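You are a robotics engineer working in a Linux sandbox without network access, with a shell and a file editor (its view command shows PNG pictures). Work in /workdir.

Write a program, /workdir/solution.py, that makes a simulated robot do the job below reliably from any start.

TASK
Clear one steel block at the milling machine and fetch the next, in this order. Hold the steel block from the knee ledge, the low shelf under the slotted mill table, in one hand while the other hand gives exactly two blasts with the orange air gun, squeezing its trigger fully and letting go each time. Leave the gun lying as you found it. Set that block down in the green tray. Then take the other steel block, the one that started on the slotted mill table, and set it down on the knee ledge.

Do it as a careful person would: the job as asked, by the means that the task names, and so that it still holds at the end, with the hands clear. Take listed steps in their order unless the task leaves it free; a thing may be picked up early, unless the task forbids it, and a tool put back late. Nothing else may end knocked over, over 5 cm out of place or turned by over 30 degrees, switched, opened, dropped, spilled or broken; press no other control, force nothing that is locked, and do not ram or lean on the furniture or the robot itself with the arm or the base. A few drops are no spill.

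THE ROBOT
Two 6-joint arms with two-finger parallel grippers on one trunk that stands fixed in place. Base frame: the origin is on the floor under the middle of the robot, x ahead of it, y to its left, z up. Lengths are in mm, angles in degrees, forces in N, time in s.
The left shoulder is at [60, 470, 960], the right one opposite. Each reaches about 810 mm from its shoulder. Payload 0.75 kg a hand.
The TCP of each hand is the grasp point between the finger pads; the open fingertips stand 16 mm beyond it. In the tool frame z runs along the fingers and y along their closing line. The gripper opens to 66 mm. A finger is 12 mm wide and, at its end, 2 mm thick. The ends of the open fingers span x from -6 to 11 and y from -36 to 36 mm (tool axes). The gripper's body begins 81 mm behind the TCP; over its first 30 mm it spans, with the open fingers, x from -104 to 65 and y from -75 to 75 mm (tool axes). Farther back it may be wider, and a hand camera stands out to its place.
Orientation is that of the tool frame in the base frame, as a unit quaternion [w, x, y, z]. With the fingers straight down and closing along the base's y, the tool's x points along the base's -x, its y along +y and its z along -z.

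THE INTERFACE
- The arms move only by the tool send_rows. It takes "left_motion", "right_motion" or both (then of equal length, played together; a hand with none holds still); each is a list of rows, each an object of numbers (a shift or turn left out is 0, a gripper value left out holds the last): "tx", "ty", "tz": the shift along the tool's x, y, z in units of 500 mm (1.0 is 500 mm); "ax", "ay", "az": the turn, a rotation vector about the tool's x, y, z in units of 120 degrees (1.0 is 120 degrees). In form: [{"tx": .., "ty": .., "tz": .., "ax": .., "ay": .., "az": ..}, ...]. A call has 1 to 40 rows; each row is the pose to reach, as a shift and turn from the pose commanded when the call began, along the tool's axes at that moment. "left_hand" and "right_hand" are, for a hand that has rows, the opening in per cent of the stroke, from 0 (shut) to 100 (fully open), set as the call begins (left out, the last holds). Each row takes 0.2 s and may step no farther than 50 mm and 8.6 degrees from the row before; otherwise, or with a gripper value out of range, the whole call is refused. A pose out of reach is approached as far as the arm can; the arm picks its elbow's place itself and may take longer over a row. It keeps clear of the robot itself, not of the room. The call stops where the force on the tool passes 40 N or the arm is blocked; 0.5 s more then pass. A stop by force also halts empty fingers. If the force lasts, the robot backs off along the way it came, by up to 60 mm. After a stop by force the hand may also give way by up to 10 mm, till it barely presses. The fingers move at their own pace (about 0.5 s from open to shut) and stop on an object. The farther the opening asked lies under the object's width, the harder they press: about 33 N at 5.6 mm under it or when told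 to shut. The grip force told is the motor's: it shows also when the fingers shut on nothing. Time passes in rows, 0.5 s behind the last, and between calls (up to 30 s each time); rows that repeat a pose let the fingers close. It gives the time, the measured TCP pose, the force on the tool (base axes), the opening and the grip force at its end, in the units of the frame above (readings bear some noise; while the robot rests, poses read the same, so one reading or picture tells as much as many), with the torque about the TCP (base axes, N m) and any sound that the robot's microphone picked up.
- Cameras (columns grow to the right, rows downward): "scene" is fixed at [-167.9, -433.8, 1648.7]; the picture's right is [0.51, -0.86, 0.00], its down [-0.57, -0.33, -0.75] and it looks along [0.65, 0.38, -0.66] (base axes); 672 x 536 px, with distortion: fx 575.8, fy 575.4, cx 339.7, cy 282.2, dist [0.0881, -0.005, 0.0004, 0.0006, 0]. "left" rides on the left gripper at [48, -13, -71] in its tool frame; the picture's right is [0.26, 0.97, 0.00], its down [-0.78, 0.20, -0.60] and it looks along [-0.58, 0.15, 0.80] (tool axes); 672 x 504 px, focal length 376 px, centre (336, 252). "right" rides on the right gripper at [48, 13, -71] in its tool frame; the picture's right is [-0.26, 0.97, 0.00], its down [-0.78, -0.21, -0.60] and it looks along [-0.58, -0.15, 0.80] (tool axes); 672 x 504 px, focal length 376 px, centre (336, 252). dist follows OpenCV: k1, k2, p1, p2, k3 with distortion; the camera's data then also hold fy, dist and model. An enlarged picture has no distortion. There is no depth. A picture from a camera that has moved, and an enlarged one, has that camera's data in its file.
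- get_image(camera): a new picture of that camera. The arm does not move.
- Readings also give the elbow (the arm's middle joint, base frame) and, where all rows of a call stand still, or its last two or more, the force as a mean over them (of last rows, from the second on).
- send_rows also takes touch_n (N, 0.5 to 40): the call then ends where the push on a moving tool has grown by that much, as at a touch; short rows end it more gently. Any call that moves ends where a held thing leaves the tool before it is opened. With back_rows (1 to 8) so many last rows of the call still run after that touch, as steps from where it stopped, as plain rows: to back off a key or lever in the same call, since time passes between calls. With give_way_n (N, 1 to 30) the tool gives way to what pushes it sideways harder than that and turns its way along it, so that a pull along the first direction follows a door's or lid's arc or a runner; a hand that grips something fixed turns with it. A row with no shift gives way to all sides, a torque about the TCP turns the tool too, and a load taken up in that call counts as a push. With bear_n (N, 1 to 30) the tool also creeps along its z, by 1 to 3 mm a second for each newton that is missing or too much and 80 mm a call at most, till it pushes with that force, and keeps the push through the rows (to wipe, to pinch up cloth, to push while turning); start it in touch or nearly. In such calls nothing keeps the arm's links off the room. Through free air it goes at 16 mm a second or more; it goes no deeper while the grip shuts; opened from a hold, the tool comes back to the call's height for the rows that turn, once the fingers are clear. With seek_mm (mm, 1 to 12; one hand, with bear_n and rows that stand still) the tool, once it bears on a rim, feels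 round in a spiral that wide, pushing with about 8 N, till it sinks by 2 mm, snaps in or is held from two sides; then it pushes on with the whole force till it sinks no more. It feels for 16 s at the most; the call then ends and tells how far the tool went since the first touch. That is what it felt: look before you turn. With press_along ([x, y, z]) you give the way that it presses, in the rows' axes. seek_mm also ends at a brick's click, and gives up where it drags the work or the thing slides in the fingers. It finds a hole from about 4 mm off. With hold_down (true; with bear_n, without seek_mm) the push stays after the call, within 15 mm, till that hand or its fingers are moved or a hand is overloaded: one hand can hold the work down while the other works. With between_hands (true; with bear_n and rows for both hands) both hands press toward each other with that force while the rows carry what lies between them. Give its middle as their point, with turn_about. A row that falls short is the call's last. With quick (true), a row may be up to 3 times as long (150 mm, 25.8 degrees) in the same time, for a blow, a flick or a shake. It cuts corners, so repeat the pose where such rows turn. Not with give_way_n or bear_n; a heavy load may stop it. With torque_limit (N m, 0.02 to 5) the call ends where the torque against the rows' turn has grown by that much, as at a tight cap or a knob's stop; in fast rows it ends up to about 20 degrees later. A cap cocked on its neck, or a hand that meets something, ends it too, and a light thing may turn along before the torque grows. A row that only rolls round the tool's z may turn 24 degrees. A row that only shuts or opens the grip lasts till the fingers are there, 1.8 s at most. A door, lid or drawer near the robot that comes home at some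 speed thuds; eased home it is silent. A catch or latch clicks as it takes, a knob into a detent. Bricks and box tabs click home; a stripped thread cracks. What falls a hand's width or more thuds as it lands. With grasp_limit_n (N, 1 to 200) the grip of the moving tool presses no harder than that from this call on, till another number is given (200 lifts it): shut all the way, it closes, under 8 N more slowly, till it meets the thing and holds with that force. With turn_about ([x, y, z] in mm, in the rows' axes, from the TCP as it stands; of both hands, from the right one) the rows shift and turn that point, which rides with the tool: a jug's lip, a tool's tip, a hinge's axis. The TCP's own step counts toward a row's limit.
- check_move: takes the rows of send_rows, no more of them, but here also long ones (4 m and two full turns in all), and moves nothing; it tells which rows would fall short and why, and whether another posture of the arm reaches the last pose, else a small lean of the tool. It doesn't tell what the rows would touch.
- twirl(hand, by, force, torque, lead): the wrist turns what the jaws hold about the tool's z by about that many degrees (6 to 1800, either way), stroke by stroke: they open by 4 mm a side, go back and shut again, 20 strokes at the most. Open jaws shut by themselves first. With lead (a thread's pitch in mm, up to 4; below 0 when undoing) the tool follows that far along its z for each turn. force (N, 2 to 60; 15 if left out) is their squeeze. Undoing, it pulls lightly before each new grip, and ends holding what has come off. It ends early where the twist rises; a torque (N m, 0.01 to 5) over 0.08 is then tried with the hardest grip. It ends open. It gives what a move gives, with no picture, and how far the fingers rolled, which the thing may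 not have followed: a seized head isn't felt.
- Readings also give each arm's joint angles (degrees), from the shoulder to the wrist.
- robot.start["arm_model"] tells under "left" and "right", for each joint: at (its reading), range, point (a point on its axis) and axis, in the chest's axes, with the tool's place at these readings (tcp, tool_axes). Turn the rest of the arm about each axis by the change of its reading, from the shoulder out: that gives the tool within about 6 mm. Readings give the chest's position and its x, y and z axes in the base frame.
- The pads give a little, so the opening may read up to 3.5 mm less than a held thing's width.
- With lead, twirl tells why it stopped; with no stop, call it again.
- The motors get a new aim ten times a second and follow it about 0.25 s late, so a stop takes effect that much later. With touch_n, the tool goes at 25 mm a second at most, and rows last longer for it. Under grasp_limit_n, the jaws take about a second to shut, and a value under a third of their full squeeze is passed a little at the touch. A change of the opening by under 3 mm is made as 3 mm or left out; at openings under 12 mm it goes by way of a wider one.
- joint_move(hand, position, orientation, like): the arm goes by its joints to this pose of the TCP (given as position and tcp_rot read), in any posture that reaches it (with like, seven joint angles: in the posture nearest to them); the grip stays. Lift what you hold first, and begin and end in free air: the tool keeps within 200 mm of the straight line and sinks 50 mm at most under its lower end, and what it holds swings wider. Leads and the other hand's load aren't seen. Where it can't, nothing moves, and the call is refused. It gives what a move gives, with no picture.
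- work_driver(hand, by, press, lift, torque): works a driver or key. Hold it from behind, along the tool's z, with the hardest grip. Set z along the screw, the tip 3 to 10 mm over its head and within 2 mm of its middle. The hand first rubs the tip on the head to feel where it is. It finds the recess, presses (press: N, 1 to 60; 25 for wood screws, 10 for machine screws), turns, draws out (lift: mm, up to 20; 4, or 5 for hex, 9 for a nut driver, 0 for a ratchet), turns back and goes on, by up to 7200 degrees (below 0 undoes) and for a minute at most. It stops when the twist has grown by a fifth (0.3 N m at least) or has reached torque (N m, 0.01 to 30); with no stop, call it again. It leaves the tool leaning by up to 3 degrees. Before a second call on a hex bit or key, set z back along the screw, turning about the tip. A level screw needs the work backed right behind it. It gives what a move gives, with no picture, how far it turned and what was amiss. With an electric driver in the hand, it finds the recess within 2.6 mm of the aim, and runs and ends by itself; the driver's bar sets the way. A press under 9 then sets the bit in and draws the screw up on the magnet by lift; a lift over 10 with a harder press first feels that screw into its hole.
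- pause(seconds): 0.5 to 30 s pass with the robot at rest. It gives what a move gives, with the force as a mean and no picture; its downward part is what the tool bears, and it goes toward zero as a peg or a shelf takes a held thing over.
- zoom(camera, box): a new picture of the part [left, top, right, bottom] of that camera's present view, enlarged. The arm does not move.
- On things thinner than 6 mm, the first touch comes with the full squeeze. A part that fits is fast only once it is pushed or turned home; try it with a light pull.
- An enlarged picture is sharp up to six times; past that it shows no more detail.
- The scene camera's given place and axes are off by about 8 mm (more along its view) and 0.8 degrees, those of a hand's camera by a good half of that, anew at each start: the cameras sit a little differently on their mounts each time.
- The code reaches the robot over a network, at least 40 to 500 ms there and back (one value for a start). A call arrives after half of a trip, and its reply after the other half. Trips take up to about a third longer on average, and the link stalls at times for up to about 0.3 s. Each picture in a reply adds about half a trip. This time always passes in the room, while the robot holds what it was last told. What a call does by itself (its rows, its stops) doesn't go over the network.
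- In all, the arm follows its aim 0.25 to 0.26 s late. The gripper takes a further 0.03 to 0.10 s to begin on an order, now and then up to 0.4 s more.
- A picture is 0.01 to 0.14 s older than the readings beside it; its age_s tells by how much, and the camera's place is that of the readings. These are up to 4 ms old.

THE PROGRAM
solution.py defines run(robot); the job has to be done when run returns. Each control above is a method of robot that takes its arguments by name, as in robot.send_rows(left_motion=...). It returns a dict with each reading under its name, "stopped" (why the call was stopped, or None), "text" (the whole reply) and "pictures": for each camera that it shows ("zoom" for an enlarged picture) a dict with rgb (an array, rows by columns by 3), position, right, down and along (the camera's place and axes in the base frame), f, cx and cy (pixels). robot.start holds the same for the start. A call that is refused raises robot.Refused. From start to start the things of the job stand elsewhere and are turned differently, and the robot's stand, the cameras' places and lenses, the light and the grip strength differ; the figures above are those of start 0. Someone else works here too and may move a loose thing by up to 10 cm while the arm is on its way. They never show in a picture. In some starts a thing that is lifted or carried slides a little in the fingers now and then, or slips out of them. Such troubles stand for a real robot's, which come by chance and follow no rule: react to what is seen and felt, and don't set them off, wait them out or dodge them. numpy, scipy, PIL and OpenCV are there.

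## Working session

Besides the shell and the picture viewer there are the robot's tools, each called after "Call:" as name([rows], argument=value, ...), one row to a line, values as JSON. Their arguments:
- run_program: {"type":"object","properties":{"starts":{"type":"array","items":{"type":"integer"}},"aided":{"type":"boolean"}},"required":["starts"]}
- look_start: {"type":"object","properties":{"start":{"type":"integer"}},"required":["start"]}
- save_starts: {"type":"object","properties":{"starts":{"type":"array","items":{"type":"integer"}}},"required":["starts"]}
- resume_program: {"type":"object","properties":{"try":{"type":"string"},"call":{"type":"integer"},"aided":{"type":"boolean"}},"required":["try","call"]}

Start 0 reads:
t: 0.0
left_position: [396.6, 469.8, 1124.1]
left_tcp_rot: [-0.005, -0.001, 1.0, 0.001]
left_force: [0.3, 1.0, 0.4]
left_wrist_torque: [-0.04, 0.03, 0.0]
left_gripper_width: 66.1
left_finger_force: 0.0
left_joint angles: [0.1, -2.7, 0.0, 81.0, -0.1, 102.4, 0.1]
left_elbow: [105.0, 470.0, 1263.1]
right_position: [302.8, -183.8, 1128.1]
right_tcp_rot: [-0.002, -0.001, 1.0, -0.003]
right_force: [0.3, 0.7, 1.1]
right_wrist_torque: [0.01, -0.01, -0.03]
right_gripper_width: 66.1
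right_finger_force: 0.1
right_joint angles: [49.7, 5.2, 0.0, 70.4, 0.0, 104.9, 49.6]
right_elbow: [116.1, -404.0, 1253.2]
chest position: [-0.0, -0.1, 960.1]
chest axes: [[1.0, 0.0, 0.0], [0.0, 1.0, 0.0], [0.0, 0.0, 1.0]]
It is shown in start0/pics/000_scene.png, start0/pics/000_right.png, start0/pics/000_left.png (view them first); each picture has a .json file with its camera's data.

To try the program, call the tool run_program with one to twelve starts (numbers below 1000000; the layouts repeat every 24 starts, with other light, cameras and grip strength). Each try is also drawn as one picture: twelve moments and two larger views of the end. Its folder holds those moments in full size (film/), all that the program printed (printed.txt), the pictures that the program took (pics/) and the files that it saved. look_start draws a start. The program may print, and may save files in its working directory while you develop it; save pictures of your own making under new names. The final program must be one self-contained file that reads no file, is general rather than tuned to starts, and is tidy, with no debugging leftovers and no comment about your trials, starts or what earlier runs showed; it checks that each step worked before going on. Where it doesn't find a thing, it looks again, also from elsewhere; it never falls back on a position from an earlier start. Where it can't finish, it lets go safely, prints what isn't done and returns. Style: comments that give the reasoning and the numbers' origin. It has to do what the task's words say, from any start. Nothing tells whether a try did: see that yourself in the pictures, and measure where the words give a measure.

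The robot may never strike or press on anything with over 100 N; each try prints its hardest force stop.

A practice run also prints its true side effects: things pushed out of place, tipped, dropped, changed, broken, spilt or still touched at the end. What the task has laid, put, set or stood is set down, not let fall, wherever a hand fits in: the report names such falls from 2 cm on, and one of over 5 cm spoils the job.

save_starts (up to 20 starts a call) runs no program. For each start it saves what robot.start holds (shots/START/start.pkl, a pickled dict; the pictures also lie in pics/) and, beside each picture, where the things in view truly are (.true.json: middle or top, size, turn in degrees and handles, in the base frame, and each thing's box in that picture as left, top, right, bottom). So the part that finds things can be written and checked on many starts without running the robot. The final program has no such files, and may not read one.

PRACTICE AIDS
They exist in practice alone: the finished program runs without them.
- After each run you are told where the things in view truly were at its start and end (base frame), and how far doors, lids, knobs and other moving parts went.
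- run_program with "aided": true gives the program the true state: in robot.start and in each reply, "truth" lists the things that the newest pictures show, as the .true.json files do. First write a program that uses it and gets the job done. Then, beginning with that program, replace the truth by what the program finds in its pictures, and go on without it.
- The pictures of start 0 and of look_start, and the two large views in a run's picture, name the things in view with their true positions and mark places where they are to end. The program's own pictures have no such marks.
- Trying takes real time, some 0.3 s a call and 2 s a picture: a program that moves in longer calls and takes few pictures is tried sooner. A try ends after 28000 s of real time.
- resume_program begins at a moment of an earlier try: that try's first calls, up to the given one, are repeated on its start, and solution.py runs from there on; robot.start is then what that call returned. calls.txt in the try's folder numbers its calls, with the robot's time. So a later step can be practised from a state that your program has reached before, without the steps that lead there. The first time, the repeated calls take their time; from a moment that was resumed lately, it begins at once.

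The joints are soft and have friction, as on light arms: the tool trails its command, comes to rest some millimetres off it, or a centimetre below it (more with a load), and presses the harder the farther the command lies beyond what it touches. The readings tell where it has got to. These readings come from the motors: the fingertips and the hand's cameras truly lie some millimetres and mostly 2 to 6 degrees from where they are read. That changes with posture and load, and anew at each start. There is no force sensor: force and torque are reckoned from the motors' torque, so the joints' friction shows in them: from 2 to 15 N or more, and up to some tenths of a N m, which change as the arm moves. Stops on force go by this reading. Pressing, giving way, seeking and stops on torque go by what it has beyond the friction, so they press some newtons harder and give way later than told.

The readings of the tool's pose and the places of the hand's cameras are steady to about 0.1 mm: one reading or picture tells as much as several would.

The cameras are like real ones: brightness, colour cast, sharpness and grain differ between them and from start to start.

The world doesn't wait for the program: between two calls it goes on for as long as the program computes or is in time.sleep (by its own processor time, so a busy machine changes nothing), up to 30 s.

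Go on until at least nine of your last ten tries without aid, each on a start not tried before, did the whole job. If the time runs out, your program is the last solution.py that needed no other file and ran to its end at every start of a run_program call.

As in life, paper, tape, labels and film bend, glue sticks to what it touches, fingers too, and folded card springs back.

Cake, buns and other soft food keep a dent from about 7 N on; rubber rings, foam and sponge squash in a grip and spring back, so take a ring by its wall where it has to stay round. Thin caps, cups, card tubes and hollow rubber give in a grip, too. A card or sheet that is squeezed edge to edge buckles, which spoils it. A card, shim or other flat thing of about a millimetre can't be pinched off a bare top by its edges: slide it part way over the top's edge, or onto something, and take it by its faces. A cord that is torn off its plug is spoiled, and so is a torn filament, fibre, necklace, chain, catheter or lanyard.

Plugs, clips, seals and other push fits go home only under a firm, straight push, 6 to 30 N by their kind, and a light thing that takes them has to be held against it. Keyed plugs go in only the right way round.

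```bash
cd /workdir; ls -laR . | head -50; cat start0/pics/*.json; nproc; free -g; python3 -c "import cv2, scipy, numpy; print(cv2.__version__, scipy.__version__, numpy.__version__)"; pip list 2>/dev/null
```

```text
.:
total 16
drwxr-xr-x  4 agent agent 4096 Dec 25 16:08 .
drwxr-xr-x 22 root  root  4096 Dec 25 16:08 ..
drwxr-xr-x  2 agent agent 4096 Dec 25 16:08 pics
drwxr-xr-x  3 agent agent 4096 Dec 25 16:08 start0

./pics:
total 8
drwxr-xr-x 2 agent agent 4096 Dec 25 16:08 .
drwxr-xr-x 4 agent agent 4096 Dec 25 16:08 ..

./start0:
total 12
drwxr-xr-x 3 agent agent 4096 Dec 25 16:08 .
drwxr-xr-x 4 agent agent 4096 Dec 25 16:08 ..
drwxr-xr-x 2 agent agent 4096 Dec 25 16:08 pics

./start0/pics:
total 1492
drwxr-xr-x 2 agent agent   4096 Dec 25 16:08 .
drwxr-xr-x 3 agent agent   4096 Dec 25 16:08 ..
-rw-r--r-- 1 agent agent    196 Jan  1  1970 000_left.json
-rw-r--r-- 1 agent agent 456078 Jan  1  1970 000_left.png
-rw-r--r-- 1 agent agent    199 Jan  1  1970 000_right.json
-rw-r--r-- 1 agent agent 442578 Jan  1  1970 000_right.png
-rw-r--r-- 1 agent agent    275 Jan  1  1970 000_scene.json
-rw-r--r-- 1 agent agent 598792 Jan  1  1970 000_scene.png
{"position": [349.0, 456.8, 1195.0], "right": [-0.2568, 0.9664, 0.0048], "down": [0.7811, 0.2046, 0.5899], "along": [0.5691, 0.1552, -0.8075], "f": 375.5, "cx": 336.0, "cy": 252.0, "age_s": 0.038}{"position": [255.3, -170.5, 1199.2], "right": [0.2549, 0.9669, -0.0075], "down": [0.7778, -0.2004, 0.5956], "along": [0.5744, -0.1577, -0.8032], "f": 375.5, "cx": 336.0, "cy": 252.0, "age_s": 0.055}{"position": [-167.9, -433.8, 1648.7], "right": [0.5062, -0.8624, 0.0], "down": [-0.5694, -0.3342, -0.7511], "along": [0.6477, 0.3802, -0.6602], "f": 575.8, "cx": 339.7, "cy": 282.2, "fy": 575.4, "dist": [0.0881, -0.005, 0.0004, 0.0006, 0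], "model": "radial", "age_s": 0.045}2
               total        used        free      shared  buff/cache   available
Mem:               3           0           3           0           0           3
Swap:              0           0           0
4.12.0 1.16.1 2.3.5
```

View /workdir/start0/pics/000_scene.png

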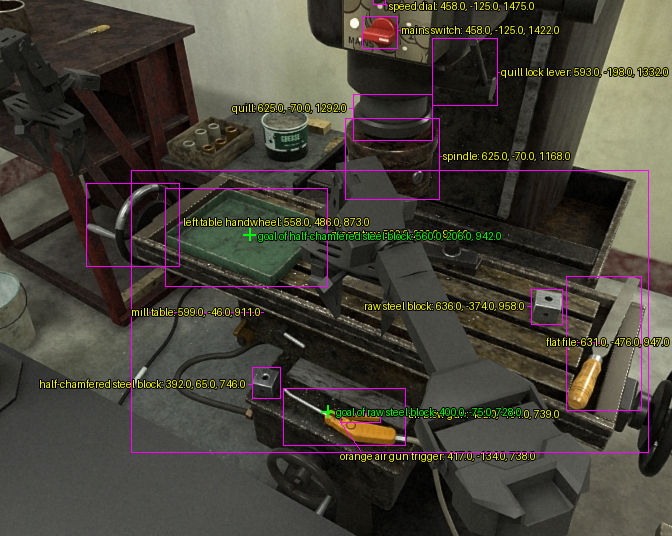

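View /workdir/start0/pics/000_right.png

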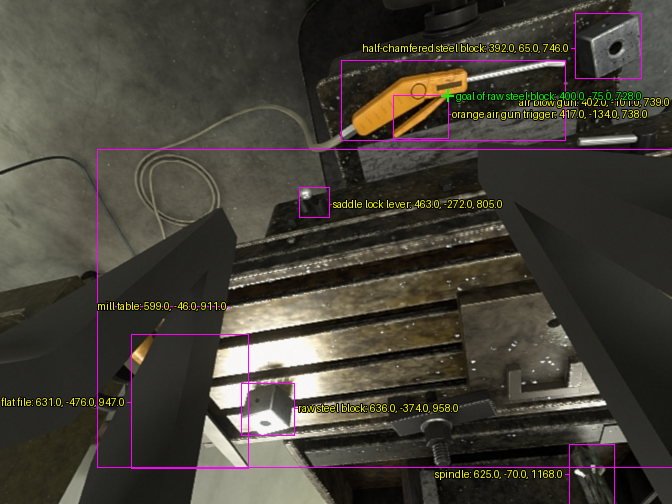

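View /workdir/start0/pics/000_left.png

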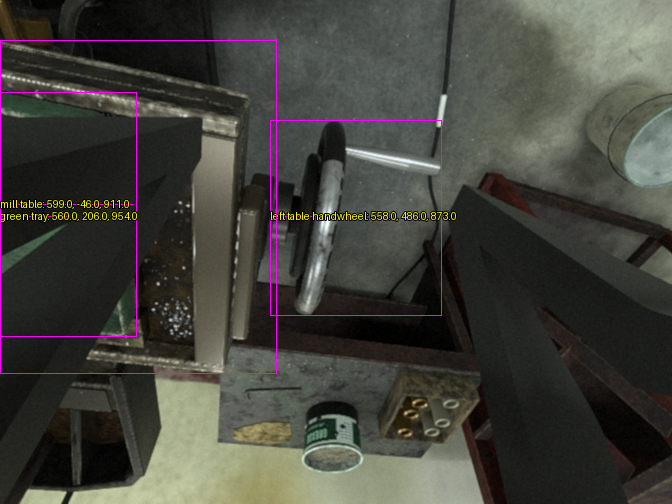

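Call:
save_starts(starts=[0,1,2,3,4,5,6,7,8,9,10,11,12,13,14,15,16,17,18,19])

```text
shots/0: start.pkl, pics/000_scene.true.json, pics/000_right.true.json, pics/000_left.true.json
shots/1: start.pkl, pics/000_scene.true.json, pics/000_right.true.json, pics/000_left.true.json
shots/2: start.pkl, pics/000_scene.true.json, pics/000_right.true.json, pics/000_left.true.json
shots/3: start.pkl, pics/000_scene.true.json, pics/000_right.true.json, pics/000_left.true.json
shots/4: start.pkl, pics/000_scene.true.json, pics/000_right.true.json, pics/000_left.true.json
shots/5: start.pkl, pics/000_scene.true.json, pics/000_right.true.json, pics/000_left.true.json
shots/6: start.pkl, pics/000_scene.true.json, pics/000_right.true.json, pics/000_left.true.json
shots/7: start.pkl, pics/000_scene.true.json, pics/000_right.true.json, pics/000_left.true.json
shots/8: start.pkl, pics/000_scene.true.json, pics/000_right.true.json, pics/000_left.true.json
shots/9: start.pkl, pics/000_scene.true.json, pics/000_right.true.json, pics/000_left.true.json
shots/10: start.pkl, pics/000_scene.true.json, pics/000_right.true.json, pics/000_left.true.json
shots/11: start.pkl, pics/000_scene.true.json, pics/000_right.true.json, pics/000_left.true.json
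shots/12: start.pkl, pics/000_scene.true.json, pics/000_right.true.json, pics/000_left.true.json
shots/13: start.pkl, pics/000_scene.true.json, pics/000_right.true.json, pics/000_left.true.json
shots/14: start.pkl, pics/000_scene.true.json, pics/000_right.true.json, pics/000_left.true.json
shots/15: start.pkl, pics/000_scene.true.json, pics/000_right.true.json, pics/000_left.true.json
shots/16: start.pkl, pics/000_scene.true.json, pics/000_right.true.json, pics/000_left.true.json
shots/17: start.pkl, pics/000_scene.true.json, pics/000_right.true.json, pics/000_left.true.json
shots/18: start.pkl, pics/000_scene.true.json, pics/000_right.true.json, pics/000_left.true.json
shots/19: start.pkl, pics/000_scene.true.json, pics/000_right.true.json, pics/000_left.true.json
```

Call:
save_starts(starts=[20,21,22,23,24,25,26,27])

```text
shots/20: start.pkl, pics/000_scene.true.json, pics/000_right.true.json, pics/000_left.true.json
shots/21: start.pkl, pics/000_scene.true.json, pics/000_right.true.json, pics/000_left.true.json
shots/22: start.pkl, pics/000_scene.true.json, pics/000_right.true.json, pics/000_left.true.json
shots/23: start.pkl, pics/000_scene.true.json, pics/000_right.true.json, pics/000_left.true.json
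shots/24: start.pkl, pics/000_scene.true.json, pics/000_right.true.json, pics/000_left.true.json
shots/25: start.pkl, pics/000_scene.true.json, pics/000_right.true.json, pics/000_left.true.json
shots/26: start.pkl, pics/000_scene.true.json, pics/000_right.true.json, pics/000_left.true.json
shots/27: start.pkl, pics/000_scene.true.json, pics/000_right.true.json, pics/000_left.true.json
```

```bash
cd /workdir; ls shots/0/pics; cat shots/0/pics/000_scene.true.json; echo; python3 -c "
import pickle
d=pickle.load(open('shots/0/start.pkl','rb'))
for k,v in d.items():
    if k=='pictures':
        for c,p in v.items(): print(c,{a:(b if a!='rgb' else b.shape) for a,b in p.items()})
    else: print(k,':',v)
"
```

```text
000_left.json
000_left.png
000_left.true.json
000_right.json
000_right.png
000_right.true.json
000_scene.json
000_scene.png
000_scene.true.json
{"time_s": 0.0, "things": [{"name": "half-chamfered steel block", "centre": [392.0, 65.0, 746.0], "size": [42.0, 42.0, 36.0], "yaw": -76.0, "tilt": 0, "foot_top_z": [728.0, 764.0], "box": [252, 367, 280, 398]}, {"name": "orange air gun trigger", "centre": [417.0, -134.0, 738.0], "handles": [[426.0, -148.0, 738.0]], "moves": "turns", "axis": [0.0, 0.0, -1.0], "pivot": [400.0, -100.0, 738.0], "now": -0.0, "shut_open": [0.0, 14.0], "box": [340, 413, 380, 422]}, {"name": "green tray", "top": [560.0, 206.0, 942.0], "size": [240.0, 180.0], "yaw": -91.0}, {"name": "raw steel block", "centre": [636.0, -374.0, 958.0], "size": [42.0, 42.0, 36.0], "yaw": -77.0, "tilt": 0, "foot_top_z": [940.0, 976.0], "box": [531, 289, 562, 324]}, {"name": "mill knee ledge", "top": [400.0, -75.0, 728.0], "size": [320.0, 90.0], "yaw": -90.0}, {"name": "left table handwheel", "centre": [558.0, 486.0, 873.0], "handles": [[474.0, 552.0, 891.0]], "moves":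 "turns", "axis": [0.0, -1.0, 0.0], "pivot": [560.0, 493.0, 872.0], "now": 0.0, "shut_open": [0.0, 360.0], "box": [86, 183, 179, 266]}, {"name": "mains switch", "centre": [458.0, -125.0, 1422.0], "handles": [[451.0, -125.0, 1422.0]], "moves": "turns", "axis": [1.0, 0.0, 0.0], "pivot": [465.0, -125.0, 1422.0], "now": 90.0, "shut_open": [0.0, 90.0], "box": [362, 16, 397, 48]}, {"name": "spindle", "centre": [625.0, -70.0, 1168.0], "moves": "turns", "axis": [0.0, 0.0, -1.0], "pivot": [625.0, -70.0, 1170.0], "now": 0.0, "shut_open": [0.0, 360.0], "box": [345, 118, 439, 199]}, {"name": "quill lock lever", "centre": [593.0, -198.0, 1332.0], "handles": [[535.0, -217.0, 1390.0]], "moves": "turns", "axis": [0.0, -1.0, 0.0], "pivot": [600.0, -215.0, 1325.0], "now": 0.0, "shut_open": [0.0, 80.0], "box": [432, 38, 497, 105]}, {"name": "green tray", "centre": [560.0, 206.0, 954.0], "size": [260.0, 200.0, 28.0], "yaw": -90.0, "tilt": 0, "foot_top_z": [940.0, 968.0], "box": [165, 188, 327, 286]}, {"name": "saddle lock lever", "centre": [463.0, -272.0, 805.0], "handles": [[433.0, -272.0, 837.0]], "moves": "turns", "axis": [1.0, 0.0, 0.0], "pivot": [470.0, -272.0, 795.0], "now": 0.0, "shut_open": [0.0, 70.0]}, {"name": "quill", "centre": [625.0, -70.0, 1292.0], "moves": "slides", "axis": [0.0, 0.0, -1.0], "now": -0.0, "shut_open": [0.0, 60.0], "box": [353, 94, 432, 140]}, {"name": "speed dial", "centre": [458.0, -125.0, 1475.0], "handles": [[451.0, -125.0, 1475.0]], "moves": "turns", "axis": [1.0, 0.0, 0.0], "pivot": [465.0, -125.0, 1475.0], "now": 0.0, "shut_open": [-50.0, 50.0], "box": [373, -1, 385, 4]}, {"name": "mill table", "centre": [599.0, -46.0, 911.0], "moves": "slides", "axis": [0.0, -1.0, 0.0], "now": 0.0, "shut_open": [-60.0, 60.0], "box": [131, 170, 648, 452]}, {"name": "air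 blow gun", "centre": [402.0, -101.0, 739.0], "size": [256.0, 57.0, 22.0], "yaw": -94.0, "tilt": 0, "foot_top_z": [728.0, 750.0], "box": [283, 388, 405, 445]}, {"name": "flat file", "centre": [631.0, -476.0, 947.0], "size": [28.0, 355.0, 28.0], "yaw": -94.0, "tilt": 2, "foot_top_z": [926.0, 968.0], "box": [566, 276, 641, 410]}]}
stopped : None
text : t: 0.0
left_position: [396.6, 469.8, 1124.1]
left_tcp_rot: [-0.005, -0.001, 1.0, 0.001]
left_force: [0.3, 1.0, 0.4]
left_wrist_torque: [-0.04, 0.03, 0.0]
left_gripper_width: 66.1
left_finger_force: 0.0
left_joint angles: [0.1, -2.7, 0.0, 81.0, -0.1, 102.4, 0.1]
left_elbow: [105.0, 470.0, 1263.1]
right_position: [302.8, -183.8, 1128.1]
right_tcp_rot: [-0.002, -0.001, 1.0, -0.003]
right_force: [0.3, 0.7, 1.1]
right_wrist_torque: [0.01, -0.01, -0.03]
right_gripper_width: 66.1
right_finger_force: 0.1
right_joint angles: [49.7, 5.2, 0.0, 70.4, 0.0, 104.9, 49.6]
right_elbow: [116.1, -404.0, 1253.2]
chest position: [-0.0, -0.1, 960.1]
chest axes: [[1.0, 0.0, 0.0], [0.0, 1.0, 0.0], [0.0, 0.0, 1.0]]
t : 0.0
left_position : [396.6, 469.8, 1124.1]
left_tcp_rot : [-0.005, -0.001, 1.0, 0.001]
left_force : [0.3, 1.0, 0.4]
left_wrist_torque : [-0.04, 0.03, 0.0]
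left_gripper_width : 66.1
left_finger_force : 0.0
left_joint angles : [0.1, -2.7, 0.0, 81.0, -0.1, 102.4, 0.1]
left_elbow : [105.0, 470.0, 1263.1]
right_position : [302.8, -183.8, 1128.1]
right_tcp_rot : [-0.002, -0.001, 1.0, -0.003]
right_force : [0.3, 0.7, 1.1]
right_wrist_torque : [0.01, -0.01, -0.03]
right_gripper_width : 66.1
right_finger_force : 0.1
right_joint angles : [49.7, 5.2, 0.0, 70.4, 0.0, 104.9, 49.6]
right_elbow : [116.1, -404.0, 1253.2]
chest position : [-0.0, -0.1, 960.1]
chest axes : [[1.0, 0.0, 0.0], [0.0, 1.0, 0.0], [0.0, 0.0, 1.0]]
scene {'position': array([-167.9, -433.8, 1648.7]), 'right': array([ 0.5062, -0.8624,  0.    ]), 'down': array([-0.5694, -0.3342, -0.7511]), 'along': array([ 0.6477,  0.3802, -0.6602]), 'f': 575.8, 'cx': 339.7, 'cy': 282.2, 'fy': 575.4, 'dist': array([ 0.0881, -0.005 ,  0.0004,  0.0006,  0.    ]), 'model': 'radial', 'age_s': 0.045, 'rgb': (536, 672, 3)}
right {'position': array([ 255.3, -170.5, 1199.2]), 'right': array([ 0.2549,  0.9669, -0.0075]), 'down': array([ 0.7778, -0.2004,  0.5956]), 'along': array([ 0.5744, -0.1577, -0.8032]), 'f': 375.5, 'cx': 336.0, 'cy': 252.0, 'age_s': 0.055, 'rgb': (504, 672, 3)}
left {'position': array([ 349. ,  456.8, 1195. ]), 'right': array([-0.2568,  0.9664,  0.0048]), 'down': array([0.7811, 0.2046, 0.5899]), 'along': array([ 0.5691,  0.1552, -0.8075]), 'f': 375.5, 'cx': 336.0, 'cy': 252.0, 'age_s': 0.038, 'rgb': (504, 672, 3)}
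arm_model : {'left': {'at': [0.11, -2.74, 0.0, 80.96, -0.13, 102.43, 0.08], 'range': [[-175.0, 175.0], [-104.0, 70.0], [0.0, 0.0], [2.0, 178.0], [-175.0, 175.0], [-105.0, 126.0], [-175.0, 175.0]], 'point': [[60.0, 470.0, -48.1], [60.0, 470.0, 0.0], [60.0, 470.0, 0.0], [105.1, 469.9, 302.5], [300.9, 469.6, 343.3], [398.8, 469.4, 363.8], [397.6, 469.6, 259.0]], 'axis': [[0.0, 0.0, -1.0], [0.0018, 1.0, 0.0], [0.0, 0.0, 0.0], [0.0018, 1.0, 0.0], [-0.9789, 0.0018, -0.2042], [0.0014, 1.0, 0.0023], [0.0114, -0.0023, 0.9999]], 'slides': [False, False, False, False, False, False, False], 'tcp': [396.6, 469.8, 164.0], 'tool_axes': [[-0.9999, -0.0009, 0.0106], [-0.0009, 1.0, 0.0023], [-0.0106, 0.0023, -0.9999]]}, 'right': {'at': [49.72, 5.23, 0.0, 70.39, -0.05, 104.89, 49.61], 'range': [[-175.0, 175.0], [-104.0, 70.0], [0.0, 0.0], [2.0, 178.0], [-175.0, 175.0], [-105.0, 126.0], [-175.0, 175.0]], 'point': [[60.0, -470.0, -48.0], [60.0, -470.0, 0.0], [60.0, -470.0, 0.0], [116.0, -403.9, 293.3], [241.3, -256.1, 343.0], [303.9, -182.2, 367.8], [303.4, -183.0, 263.1]], 'axis': [[0.0, 0.0, 1.0], [-0.7629, 0.6465, 0.0], [0.0, 0.0, 0.0], [-0.7629, 0.6465, 0.0], [0.6263, 0.739, 0.2483], [-0.7628, 0.6467, -0.0008], [-0.0052, -0.0073, -1.0]], 'slides': [False, False, False, False, False, False, False], 'tcp': [303.0, -183.6, 168.1], 'tool_axes': [[-1.0, -0.0009, 0.0044], [-0.001, 1.0, -0.0073], [-0.0044, -0.0073, -1.0]]}}
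```

```bash
cd /workdir; mkdir -p my; python3 -c "
from PIL import Image, ImageDraw
for k in range(2):
  M=Image.new('RGB',(504*4,402*3))
  for i in range(12):
    s=k*12+i
    im=Image.open(f'shots/{s}/pics/000_scene.png').resize((504,402),Image.LANCZOS)
    ImageDraw.Draw(im).text((5,5),str(s),fill=(255,255,0))
    M.paste(im,((i%4)*504,(i//4)*402))
  M.save(f'my/m{k}.png')
"
```

```text
(no output)
```

View /workdir/my/m0.png

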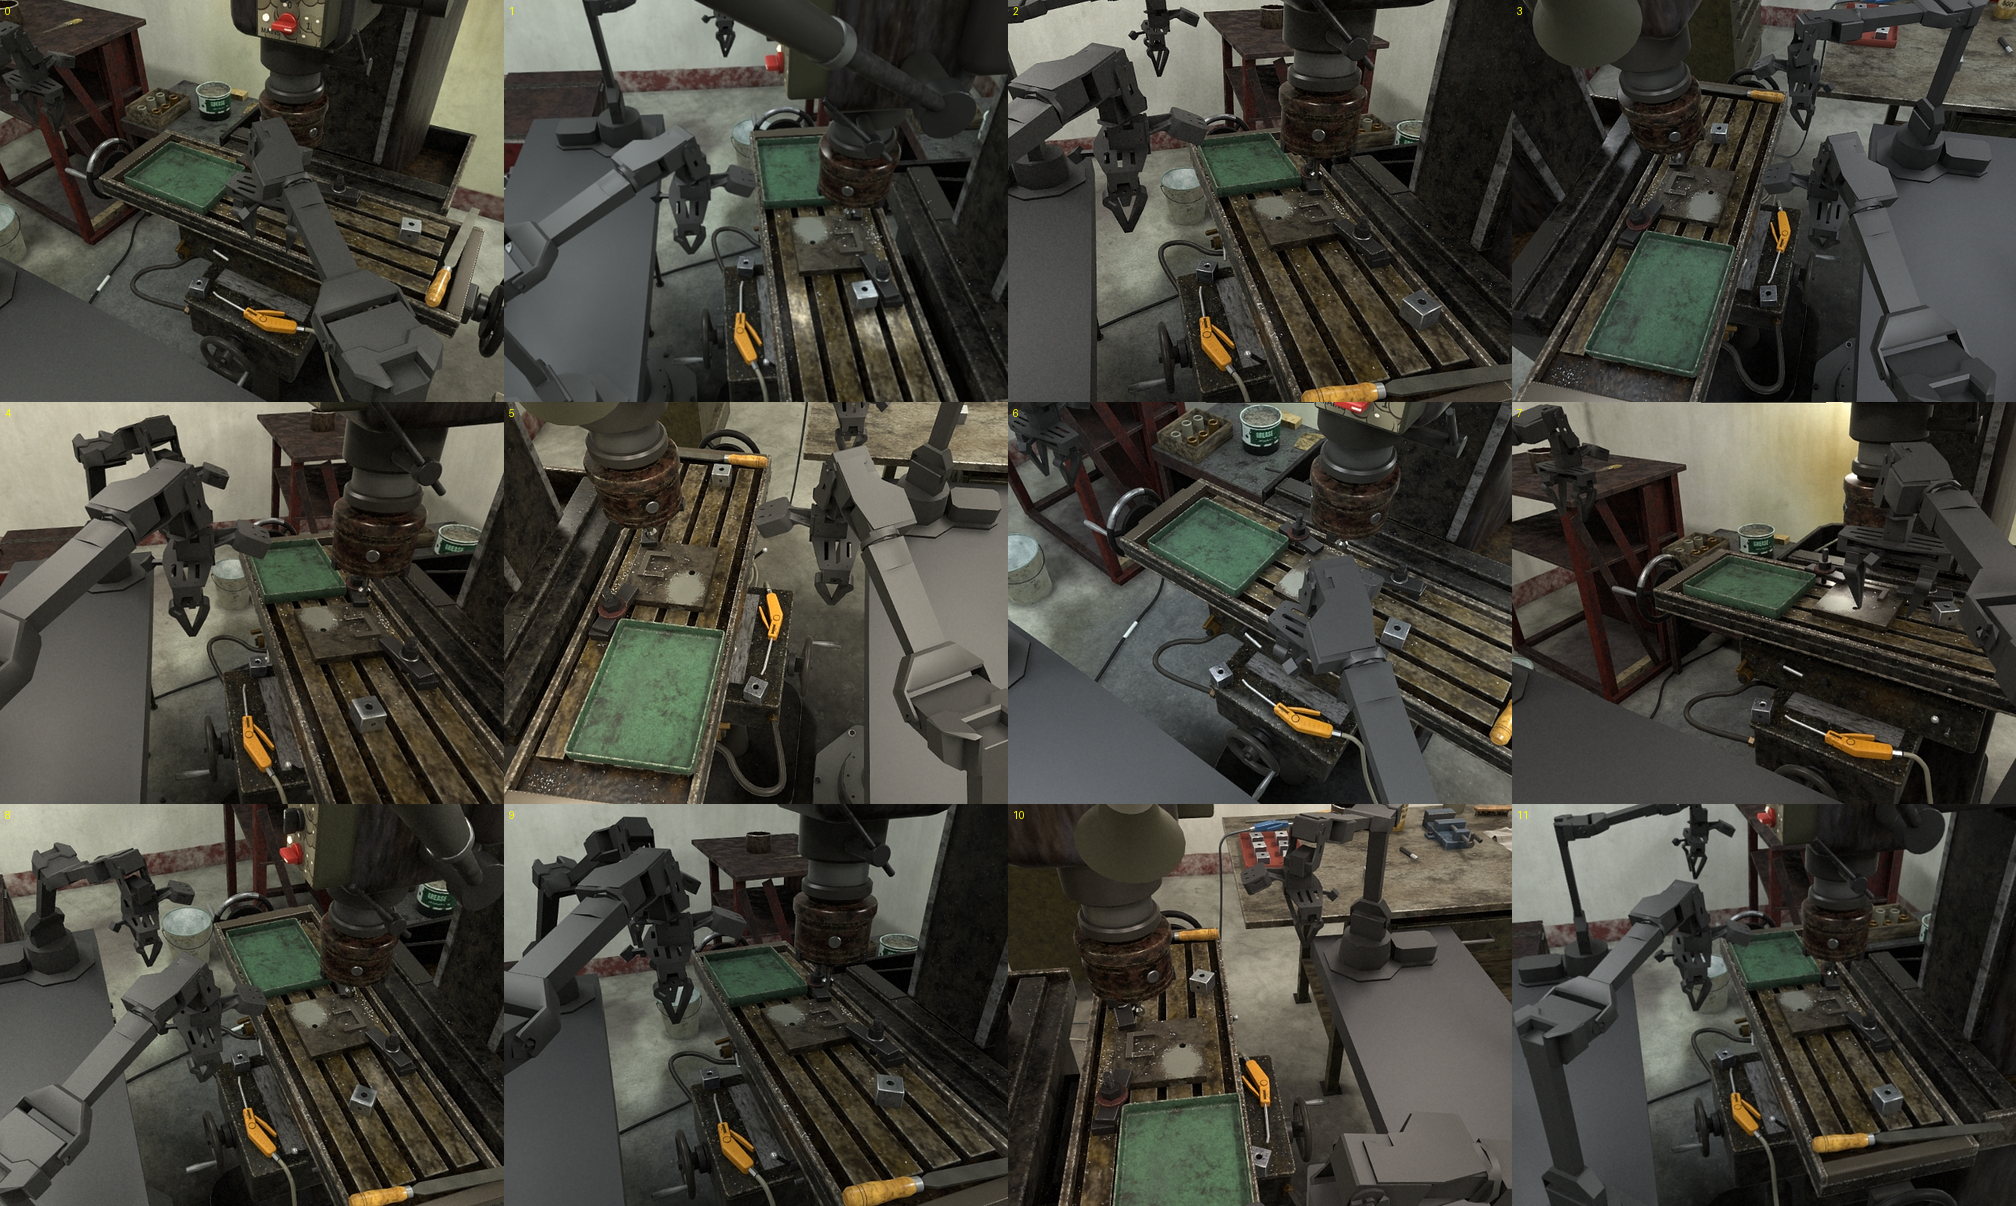

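View /workdir/my/m1.png

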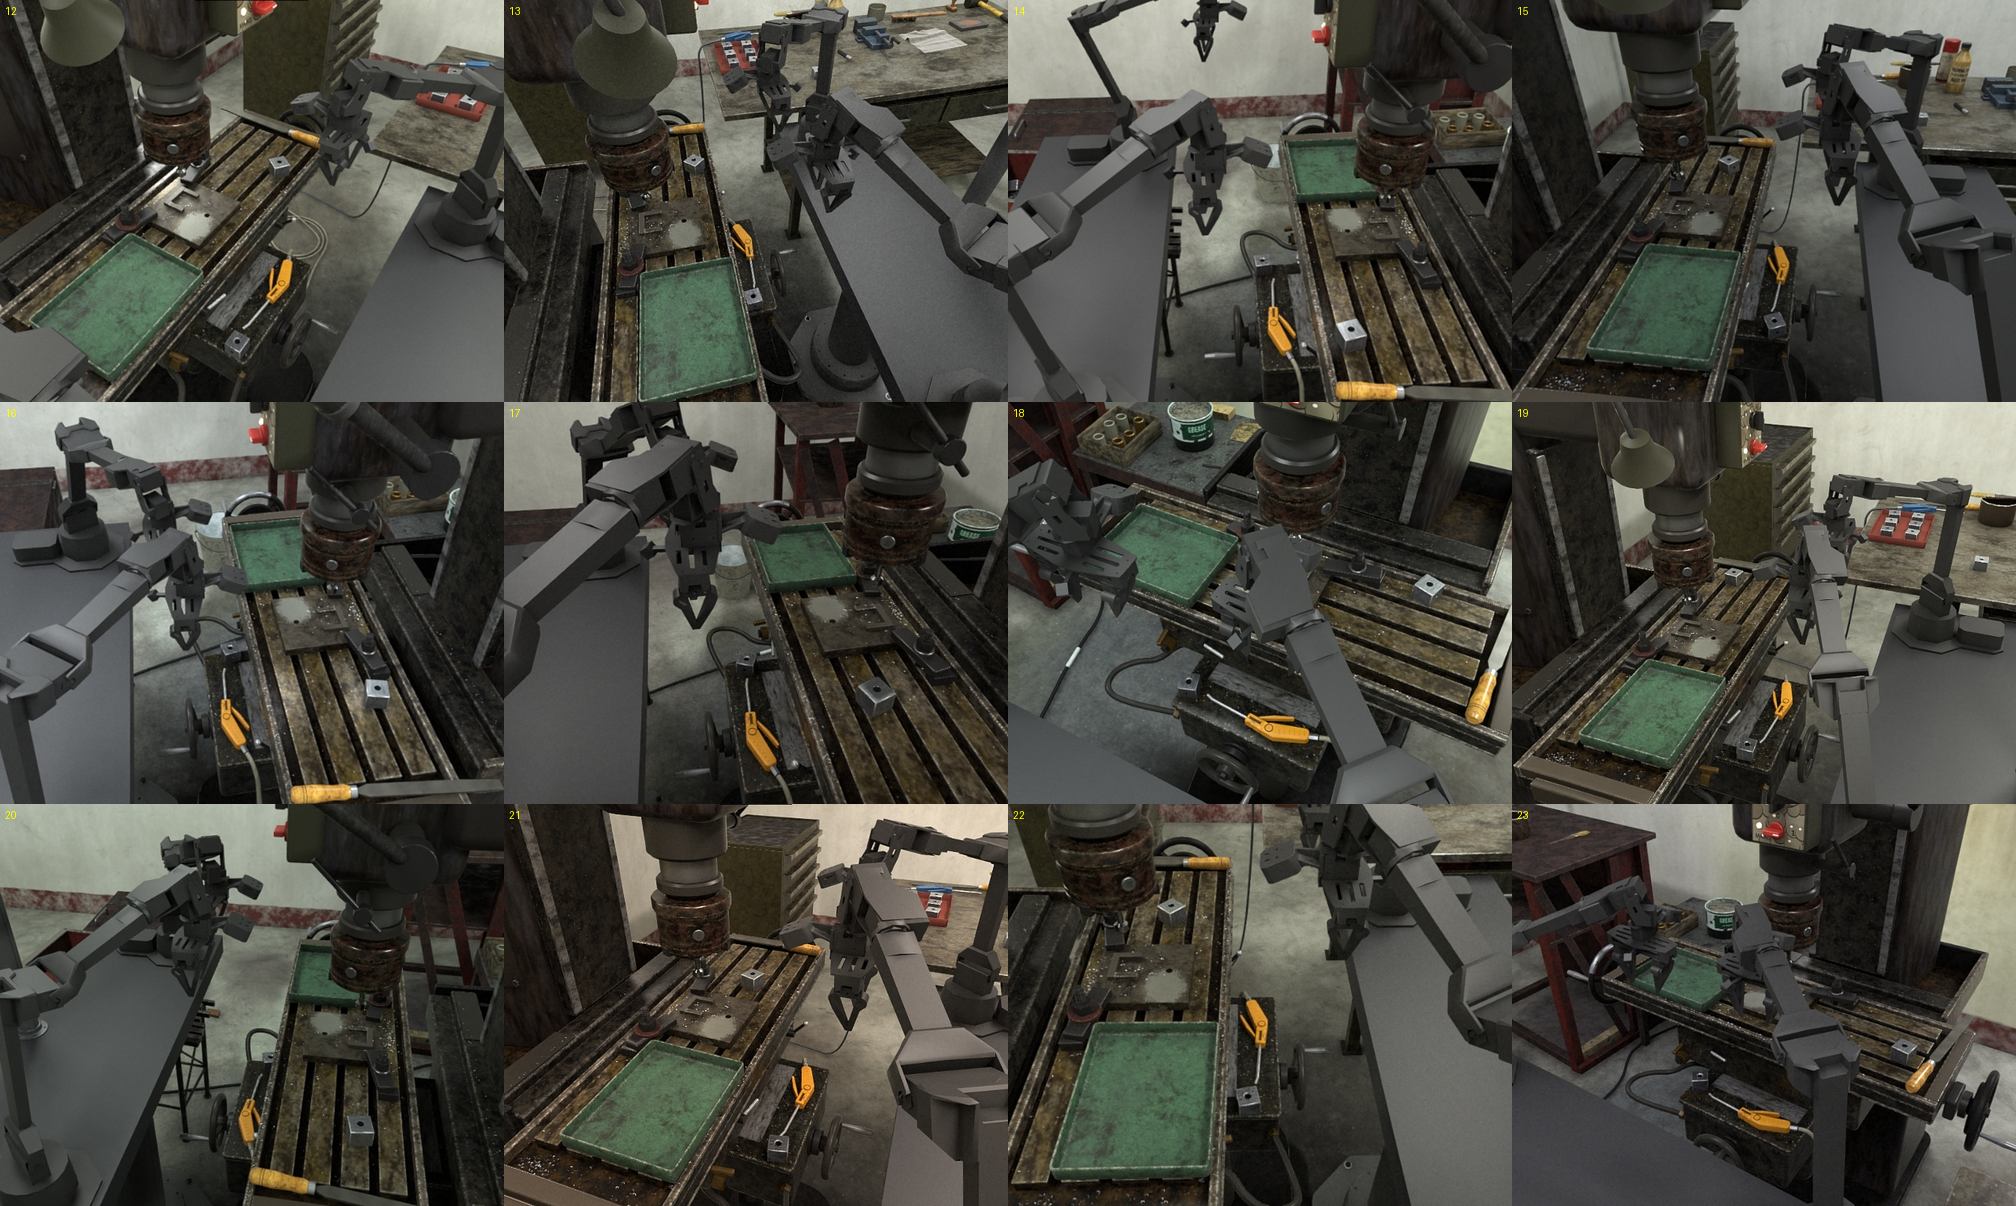

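```bash
cd /workdir; python3 -c "
import json,pickle
for s in range(28):
    T={}
    for c in ['scene','left','right']:
        for t in json.load(open(f'shots/{s}/pics/000_{c}.true.json'))['things']:
            T[t['name']+('_top' if 'top' in t else '')]=t
    d=pickle.load(open(f'shots/{s}/start.pkl','rb'))
    def f(n,k='centre'):
        t=T.get(n)
        return None if t is None else ([int(x) for x in t[k]],t.get('yaw'))
    print(s,'A',f('half-chamfered steel block'),'B',f('raw steel block'),'gun',f('air blow gun'),'tray',f('green tray'),'ledge',f('mill knee ledge_top','top'),'file',f('flat file'))
    t=T.get('orange air gun trigger')
    print('     trig',t and (t['pivot'],t['handles'],t['axis']),'spindle',f('spindle'),d['left_position'],d['right_position'],d['pictures']['scene']['position'], set(T)-set(T0) if s else '')
    if s==0:T0=T
"
```

```text
0 A ([392, 65, 746], -76.0) B ([636, -374, 958], -77.0) gun ([402, -101, 739], -94.0) tray ([560, 206, 954], -90.0) ledge ([400, -75, 728], -90.0) file ([631, -476, 947], -94.0)
     trig ([400.0, -100.0, 738.0], [[426.0, -148.0, 738.0]], [0.0, 0.0, -1.0]) spindle ([625, -70, 1168], None) [396.6, 469.8, 1124.1] [302.8, -183.8, 1128.1] [-167.9 -433.8 1648.7] 
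1 A ([413, -29, 746], 77.0) B ([633, -313, 958], -175.0) gun ([402, -201, 739], -94.0) tray None ledge ([400, -175, 728], -90.0) file ([631, -576, 947], -94.0)
     trig ([400.0, -200.0, 738.0], [[426.0, -248.0, 738.0]], [0.0, 0.0, -1.0]) spindle ([625, -170, 1168], None) [397.1, 470.3, 1124.8] [306.3, -285.4, 1129.0] [ 372.6 -967.8 1802.7] {'table lock lever'}
2 A ([425, 69, 746], 59.0) B ([685, -364, 958], 105.0) gun ([402, -101, 739], -94.0) tray ([560, 205, 954], -90.0) ledge ([400, -75, 728], -90.0) file ([631, -476, 947], -94.0)
     trig ([400.0, -100.0, 738.0], [[426.0, -148.0, 738.0]], [0.0, 0.0, -1.0]) spindle ([625, -70, 1168], None) [397.3, 469.5, 1123.3] [278.1, -219.4, 1128.8] [ 290.8 -808.5 1491.4] set()
3 A ([392, 15, 746], -76.0) B ([593, -322, 958], -82.0) gun ([402, -151, 739], -94.0) tray ([560, 155, 954], -90.0) ledge ([400, -125, 728], -90.0) file ([631, -526, 947], -94.0)
     trig ([400.0, -150.0, 738.0], [[426.0, -198.0, 738.0]], [0.0, 0.0, -1.0]) spindle ([625, -120, 1168], None) [289.0, 26.1, 1065.4] [367.8, -293.2, 1068.0] [ 291.1  468.7 1658.6] {'cross feed handwheel', 'table lock lever', 'saddle'}
4 A ([443, 78, 746], 85.0) B ([557, -283, 958], 3.0) gun ([402, -101, 739], -94.0) tray ([560, 206, 954], -90.0) ledge ([400, -75, 728], -90.0) file ([631, -476, 947], -94.0)
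     trig ([400.0, -100.0, 738.0], [[426.0, -148.0, 738.0]], [0.0, 0.0, -1.0]) spindle ([625, -70, 1168], None) [278.5, 83.0, 1126.4] [298.8, -191.3, 1128.0] [ 294.1 -700.4 1489.6] {'table lock lever'}
5 A ([406, 71, 746], -16.0) B ([555, -390, 958], -178.0) gun None tray ([560, 205, 954], -90.0) ledge ([400, -75, 728], -90.0) file ([631, -476, 947], -94.0)
     trig ([400.0, -100.0, 738.0], [[426.0, -148.0, 738.0]], [0.0, 0.0, -1.0]) spindle ([625, -70, 1168], None) [282.1, 70.4, 1126.0] [274.2, -224.4, 1165.0] [ 323.1  568.3 1667.6] {'table lock lever'}
6 A ([378, 72, 746], -21.0) B ([556, -238, 958], 9.0) gun ([402, -101, 739], -94.0) tray ([560, 206, 954], -90.0) ledge ([400, -75, 728], -90.0) file ([631, -476, 947], -94.0)
     trig ([400.0, -100.0, 738.0], [[426.0, -148.0, 738.0]], [0.0, 0.0, -1.0]) spindle ([625, -70, 1168], None) [397.3, 470.3, 1123.7] [285.5, -210.1, 1128.2] [ -19.1 -337.5 1677.3] set()
7 A ([385, -25, 746], -74.0) B ([623, -333, 958], -55.0) gun ([402, -201, 739], -94.0) tray ([560, 106, 954], -90.0) ledge ([400, -175, 728], -90.0) file ([631, -576, 947], -94.0)
     trig ([400.0, -200.0, 738.0], [[426.0, -248.0, 738.0]], [0.0, 0.0, -1.0]) spindle ([625, -170, 1168], None) [396.6, 469.7, 1124.3] [301.9, -290.1, 1129.1] [-296.  -430.6 1455.1] {'table lock lever'}
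8 A ([467, 20, 746], 178.0) B ([617, -328, 958], -43.0) gun ([452, -151, 739], -94.0) tray ([610, 156, 954], -90.0) ledge ([450, -125, 728], -90.0) file ([681, -526, 947], -94.0)
     trig ([450.0, -150.0, 738.0], [[476.0, -198.0, 738.0]], [0.0, 0.0, -1.0]) spindle ([675, -120, 1168], None) [284.7, 58.9, 1126.4] [314.6, -275.9, 1128.6] [ 225.2 -895.6 1839.2] {'table lock lever'}
9 A ([402, 79, 746], -93.0) B ([625, -307, 958], 59.0) gun ([402, -101, 739], -94.0) tray ([560, 206, 954], -90.0) ledge ([400, -75, 728], -90.0) file ([631, -476, 947], -94.0)
     trig ([400.0, -100.0, 738.0], [[426.0, -148.0, 738.0]], [0.0, 0.0, -1.0]) spindle ([625, -70, 1168], None) [285.5, 54.2, 1126.3] [300.4, -187.9, 1128.1] [ 223.6 -766.1 1455.6] {'table lock lever'}
10 A ([424, 71, 746], 65.0) B ([505, -262, 958], 150.0) gun ([402, -101, 739], -94.0) tray ([560, 205, 954], -90.0) ledge ([400, -75, 728], -90.0) file ([631, -476, 947], -94.0)
     trig ([400.0, -100.0, 738.0], [[426.0, -148.0, 738.0]], [0.0, 0.0, -1.0]) spindle ([625, -70, 1168], None) [397.0, 470.7, 1122.1] [308.3, -174.6, 1127.5] [ 505.9  680.5 1667. ] {'table lock lever'}
11 A ([392, 65, 746], -76.0) B ([625, -391, 958], -173.0) gun ([402, -101, 739], -94.0) tray ([560, 206, 954], -90.0) ledge ([400, -75, 728], -90.0) file ([631, -476, 947], -94.0)
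     trig ([400.0, -100.0, 738.0], [[426.0, -148.0, 738.0]], [0.0, 0.0, -1.0]) spindle ([625, -70, 1168], None) [397.2, 470.8, 1123.1] [295.2, -196.6, 1128.0] [  202.4 -1098.8  1693.5] {'table lock lever'}
12 A ([386, 72, 746], 179.0) B ([505, -307, 958], -38.0) gun ([402, -101, 739], -94.0) tray ([560, 205, 954], -90.0) ledge ([400, -75, 728], -90.0) file ([631, -476, 947], -94.0)
     trig ([400.0, -100.0, 738.0], [[426.0, -148.0, 738.0]], [0.0, 0.0, -1.0]) spindle ([625, -70, 1168], None) [397.2, 469.9, 1123.4] [304.4, -180.9, 1127.6] [  60.4  534.3 1710.4] {'table lock lever'}
13 A ([411, 64, 746], -175.0) B ([506, -275, 958], -46.0) gun ([402, -101, 739], -94.0) tray ([560, 206, 954], -90.0) ledge ([400, -75, 728], -90.0) file ([631, -476, 947], -94.0)
     trig ([400.0, -100.0, 738.0], [[426.0, -148.0, 738.0]], [0.0, 0.0, -1.0]) spindle ([625, -70, 1168], None) [276.1, 90.4, 1127.0] [299.5, -189.8, 1127.8] [ 519.1  569.  1625.9] {'table lock lever'}
14 A ([425, 25, 746], -176.0) B ([550, -406, 958], 104.0) gun None tray None ledge ([450, -125, 728], -90.0) file ([681, -526, 947], -94.0)
     trig ([450.0, -150.0, 738.0], [[476.0, -198.0, 738.0]], [0.0, 0.0, -1.0]) spindle ([675, -120, 1168], None) [300.8, 469.8, 1157.6] [299.4, -292.0, 1161.8] [  340.  -1057.3  1731.5] set()
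15 A ([388, 72, 746], -154.0) B ([560, -299, 958], -127.0) gun ([402, -101, 739], -94.0) tray ([560, 206, 954], -90.0) ledge ([400, -75, 728], -90.0) file ([631, -476, 947], -94.0)
     trig ([400.0, -100.0, 738.0], [[426.0, -148.0, 738.0]], [0.0, 0.0, -1.0]) spindle ([625, -70, 1168], None) [283.7, 62.5, 1127.0] [293.8, -197.8, 1127.7] [ 328.5  695.5 1517.9] {'table lock lever'}
16 A ([422, 76, 746], 10.0) B ([661, -284, 958], 75.0) gun ([402, -101, 739], -94.0) tray ([560, 206, 954], -90.0) ledge ([400, -75, 728], -90.0) file ([631, -476, 947], -94.0)
     trig ([400.0, -100.0, 738.0], [[426.0, -148.0, 738.0]], [0.0, 0.0, -1.0]) spindle ([625, -70, 1168], None) [282.5, 68.1, 1065.6] [314.2, -164.1, 1067.4] [ 308.4 -920.4 1785.5] {'table lock lever', 'saddle'}
17 A ([406, 69, 746], -23.0) B ([561, -256, 958], -161.0) gun ([402, -101, 739], -94.0) tray ([560, 205, 954], -90.0) ledge ([400, -75, 728], -90.0) file ([631, -476, 947], -94.0)
     trig ([400.0, -100.0, 738.0], [[426.0, -148.0, 738.0]], [0.0, 0.0, -1.0]) spindle ([625, -70, 1168], None) [283.9, 63.9, 1126.7] [298.3, -191.4, 1127.9] [ 294.1 -688.2 1475.4] {'table lock lever'}
18 A ([400, 71, 746], -73.0) B ([693, -324, 958], -19.0) gun ([402, -101, 739], -94.0) tray ([560, 205, 954], -90.0) ledge ([400, -75, 728], -90.0) file ([631, -476, 947], -94.0)
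     trig ([400.0, -100.0, 738.0], [[426.0, -148.0, 738.0]], [0.0, 0.0, -1.0]) spindle ([625, -70, 1168], None) [276.5, 89.8, 1149.9] [312.6, -167.3, 1127.8] [ -47.9 -358.7 1715.6] {'table lock lever'}
19 A ([419, 64, 747], 6.0) B ([633, -377, 958], -99.0) gun ([402, -101, 739], -94.0) tray ([560, 206, 954], -90.0) ledge ([400, -75, 728], -90.0) file ([631, -476, 947], -94.0)
     trig ([400.0, -100.0, 738.0], [[426.0, -148.0, 738.0]], [0.0, 0.0, -1.0]) spindle ([625, -70, 1168], None) [285.7, 52.3, 1125.9] [284.8, -211.2, 1128.7] [  37.2  953.1 1730.7] {'table lock lever'}
20 A ([418, 73, 746], 14.0) B ([634, -339, 958], -170.0) gun ([402, -101, 739], -94.0) tray ([560, 205, 954], -90.0) ledge ([400, -75, 728], -90.0) file ([631, -476, 947], -94.0)
     trig ([400.0, -100.0, 738.0], [[426.0, -148.0, 738.0]], [0.0, 0.0, -1.0]) spindle ([625, -70, 1168], None) [282.2, 66.1, 1126.5] [302.1, -184.4, 1151.0] [  556.1 -1055.5  1716.1] {'table lock lever'}
21 A ([392, 65, 746], -76.0) B ([567, -236, 958], -18.0) gun ([402, -101, 739], -94.0) tray ([560, 206, 954], -90.0) ledge ([400, -75, 728], -90.0) file ([631, -476, 947], -94.0)
     trig ([400.0, -100.0, 738.0], [[426.0, -148.0, 738.0]], [0.0, 0.0, -1.0]) spindle ([625, -70, 1168], None) [279.4, 78.3, 1126.3] [296.7, -193.8, 1128.2] [ 201.5  688.9 1515.5] {'table lock lever'}
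22 A ([415, 73, 746], -79.0) B ([568, -250, 958], -45.0) gun ([402, -101, 739], -94.0) tray ([560, 206, 954], -90.0) ledge ([400, -75, 728], -90.0) file ([631, -476, 947], -94.0)
     trig ([400.0, -100.0, 738.0], [[426.0, -148.0, 738.0]], [0.0, 0.0, -1.0]) spindle ([625, -70, 1168], None) [282.3, 68.1, 1126.8] [297.9, -191.7, 1128.2] [ 416.8  668.2 1571.6] {'table lock lever'}
23 A ([423, 73, 746], 37.0) B ([558, -409, 958], -9.0) gun ([402, -101, 739], -94.0) tray ([560, 206, 954], -90.0) ledge ([400, -75, 728], -90.0) file ([631, -476, 947], -94.0)
     trig ([400.0, -100.0, 738.0], [[426.0, -148.0, 738.0]], [0.0, 0.0, -1.0]) spindle ([625, -70, 1168], None) [280.2, 78.5, 1126.8] [305.0, -180.1, 1127.7] [-433.6 -659.6 1732.6] {'table lock lever'}
24 A ([392, 65, 746], -76.0) B ([636, -374, 958], -77.0) gun ([402, -101, 739], -94.0) tray ([560, 206, 954], -90.0) ledge ([400, -75, 728], -90.0) file ([631, -476, 947], -94.0)
     trig ([400.0, -100.0, 738.0], [[426.0, -148.0, 738.0]], [0.0, 0.0, -1.0]) spindle ([625, -70, 1168], None) [396.6, 469.6, 1124.9] [322.7, -266.7, 1128.8] [-109.1 -501.1 1645.7] set()
25 A ([413, -29, 746], 77.0) B ([633, -313, 958], -175.0) gun None tray None ledge ([400, -175, 728], -90.0) file None
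     trig ([400.0, -200.0, 738.0], [[426.0, -248.0, 738.0]], [0.0, 0.0, -1.0]) spindle ([625, -170, 1168], None) [300.3, 470.2, 1157.9] [295.2, -297.0, 1186.8] [ 503.6 -931.3 1842.5] set()
26 A ([425, 69, 746], 59.0) B ([685, -364, 958], 105.0) gun ([402, -101, 739], -94.0) tray ([560, 206, 954], -90.0) ledge ([400, -75, 728], -90.0) file ([631, -476, 947], -94.0)
     trig ([400.0, -100.0, 738.0], [[426.0, -148.0, 738.0]], [0.0, 0.0, -1.0]) spindle ([625, -70, 1168], None) [281.7, 73.2, 1126.5] [304.4, -180.9, 1128.0] [ 379.6 -733.6 1622.8] {'table lock lever'}
27 A ([392, 15, 746], -76.0) B ([593, -322, 958], -82.0) gun ([402, -151, 739], -94.0) tray ([560, 156, 954], -90.0) ledge ([400, -125, 728], -90.0) file ([631, -526, 947], -94.0)
     trig ([400.0, -150.0, 738.0], [[426.0, -198.0, 738.0]], [0.0, 0.0, -1.0]) spindle ([625, -120, 1168], None) [283.3, 62.8, 1066.0] [342.6, -240.3, 1067.7] [ 144.3  873.  1728.2] {'cross feed handwheel', 'table lock lever', 'saddle'}
```

```bash
cd /workdir; python3 -c "
from PIL import Image, ImageDraw
for c in ['right','left']:
  M=Image.new('RGB',(672*3,504*2))
  for i,s in enumerate([2,4,8,15,16,22]):
    im=Image.open(f'shots/{s}/pics/000_{c}.png')
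    ImageDraw.Draw(im).text((5,5),str(s),fill=(255,255,0))
    M.paste(im,((i%3)*672,(i//3)*504))
  M.save(f'my/m{c}.png')
"; cat shots/3/pics/000_left.true.json | tr '}' '}\n' | grep -o '{"name": "\(table lock\|cross\|saddle\)[^}]*}'
```

```text
{"name": "saddle lock lever", "centre": [463.0, -322.0, 805.0], "handles": [[433.0, -322.0, 837.0]], "moves": "turns", "axis": [1.0, 0.0, 0.0], "pivot": [470.0, -322.0, 795.0], "now": 0.0, "shut_open": [0.0, 70.0]}
{"name": "table lock lever", "centre": [470.0, 15.0, 815.0], "handles": [[461.0, -20.0, 815.0]], "moves": "turns", "axis": [1.0, 0.0, 0.0], "pivot": [470.0, 25.0, 815.0], "now": 0.0, "shut_open": [0.0, 70.0], "box": [234, 212, 304, 253]}
{"name": "saddle", "centre": [615.0, -125.0, 806.0], "moves": "slides", "axis": [1.0, 0.0, 0.0], "now": 0.0, "shut_open": [-20.0, 40.0], "box": [0, 145, 399, 286]}
{"name": "cross feed handwheel", "centre": [306.0, -123.0, 645.0], "handles": [[247.0, -188.0, 653.0]], "moves": "turns", "axis": [1.0, 0.0, 0.0], "pivot": [300.0, -120.0, 645.0], "now": 0.0, "shut_open": [0.0, 360.0], "box": [157, 0, 277, 47]}
```

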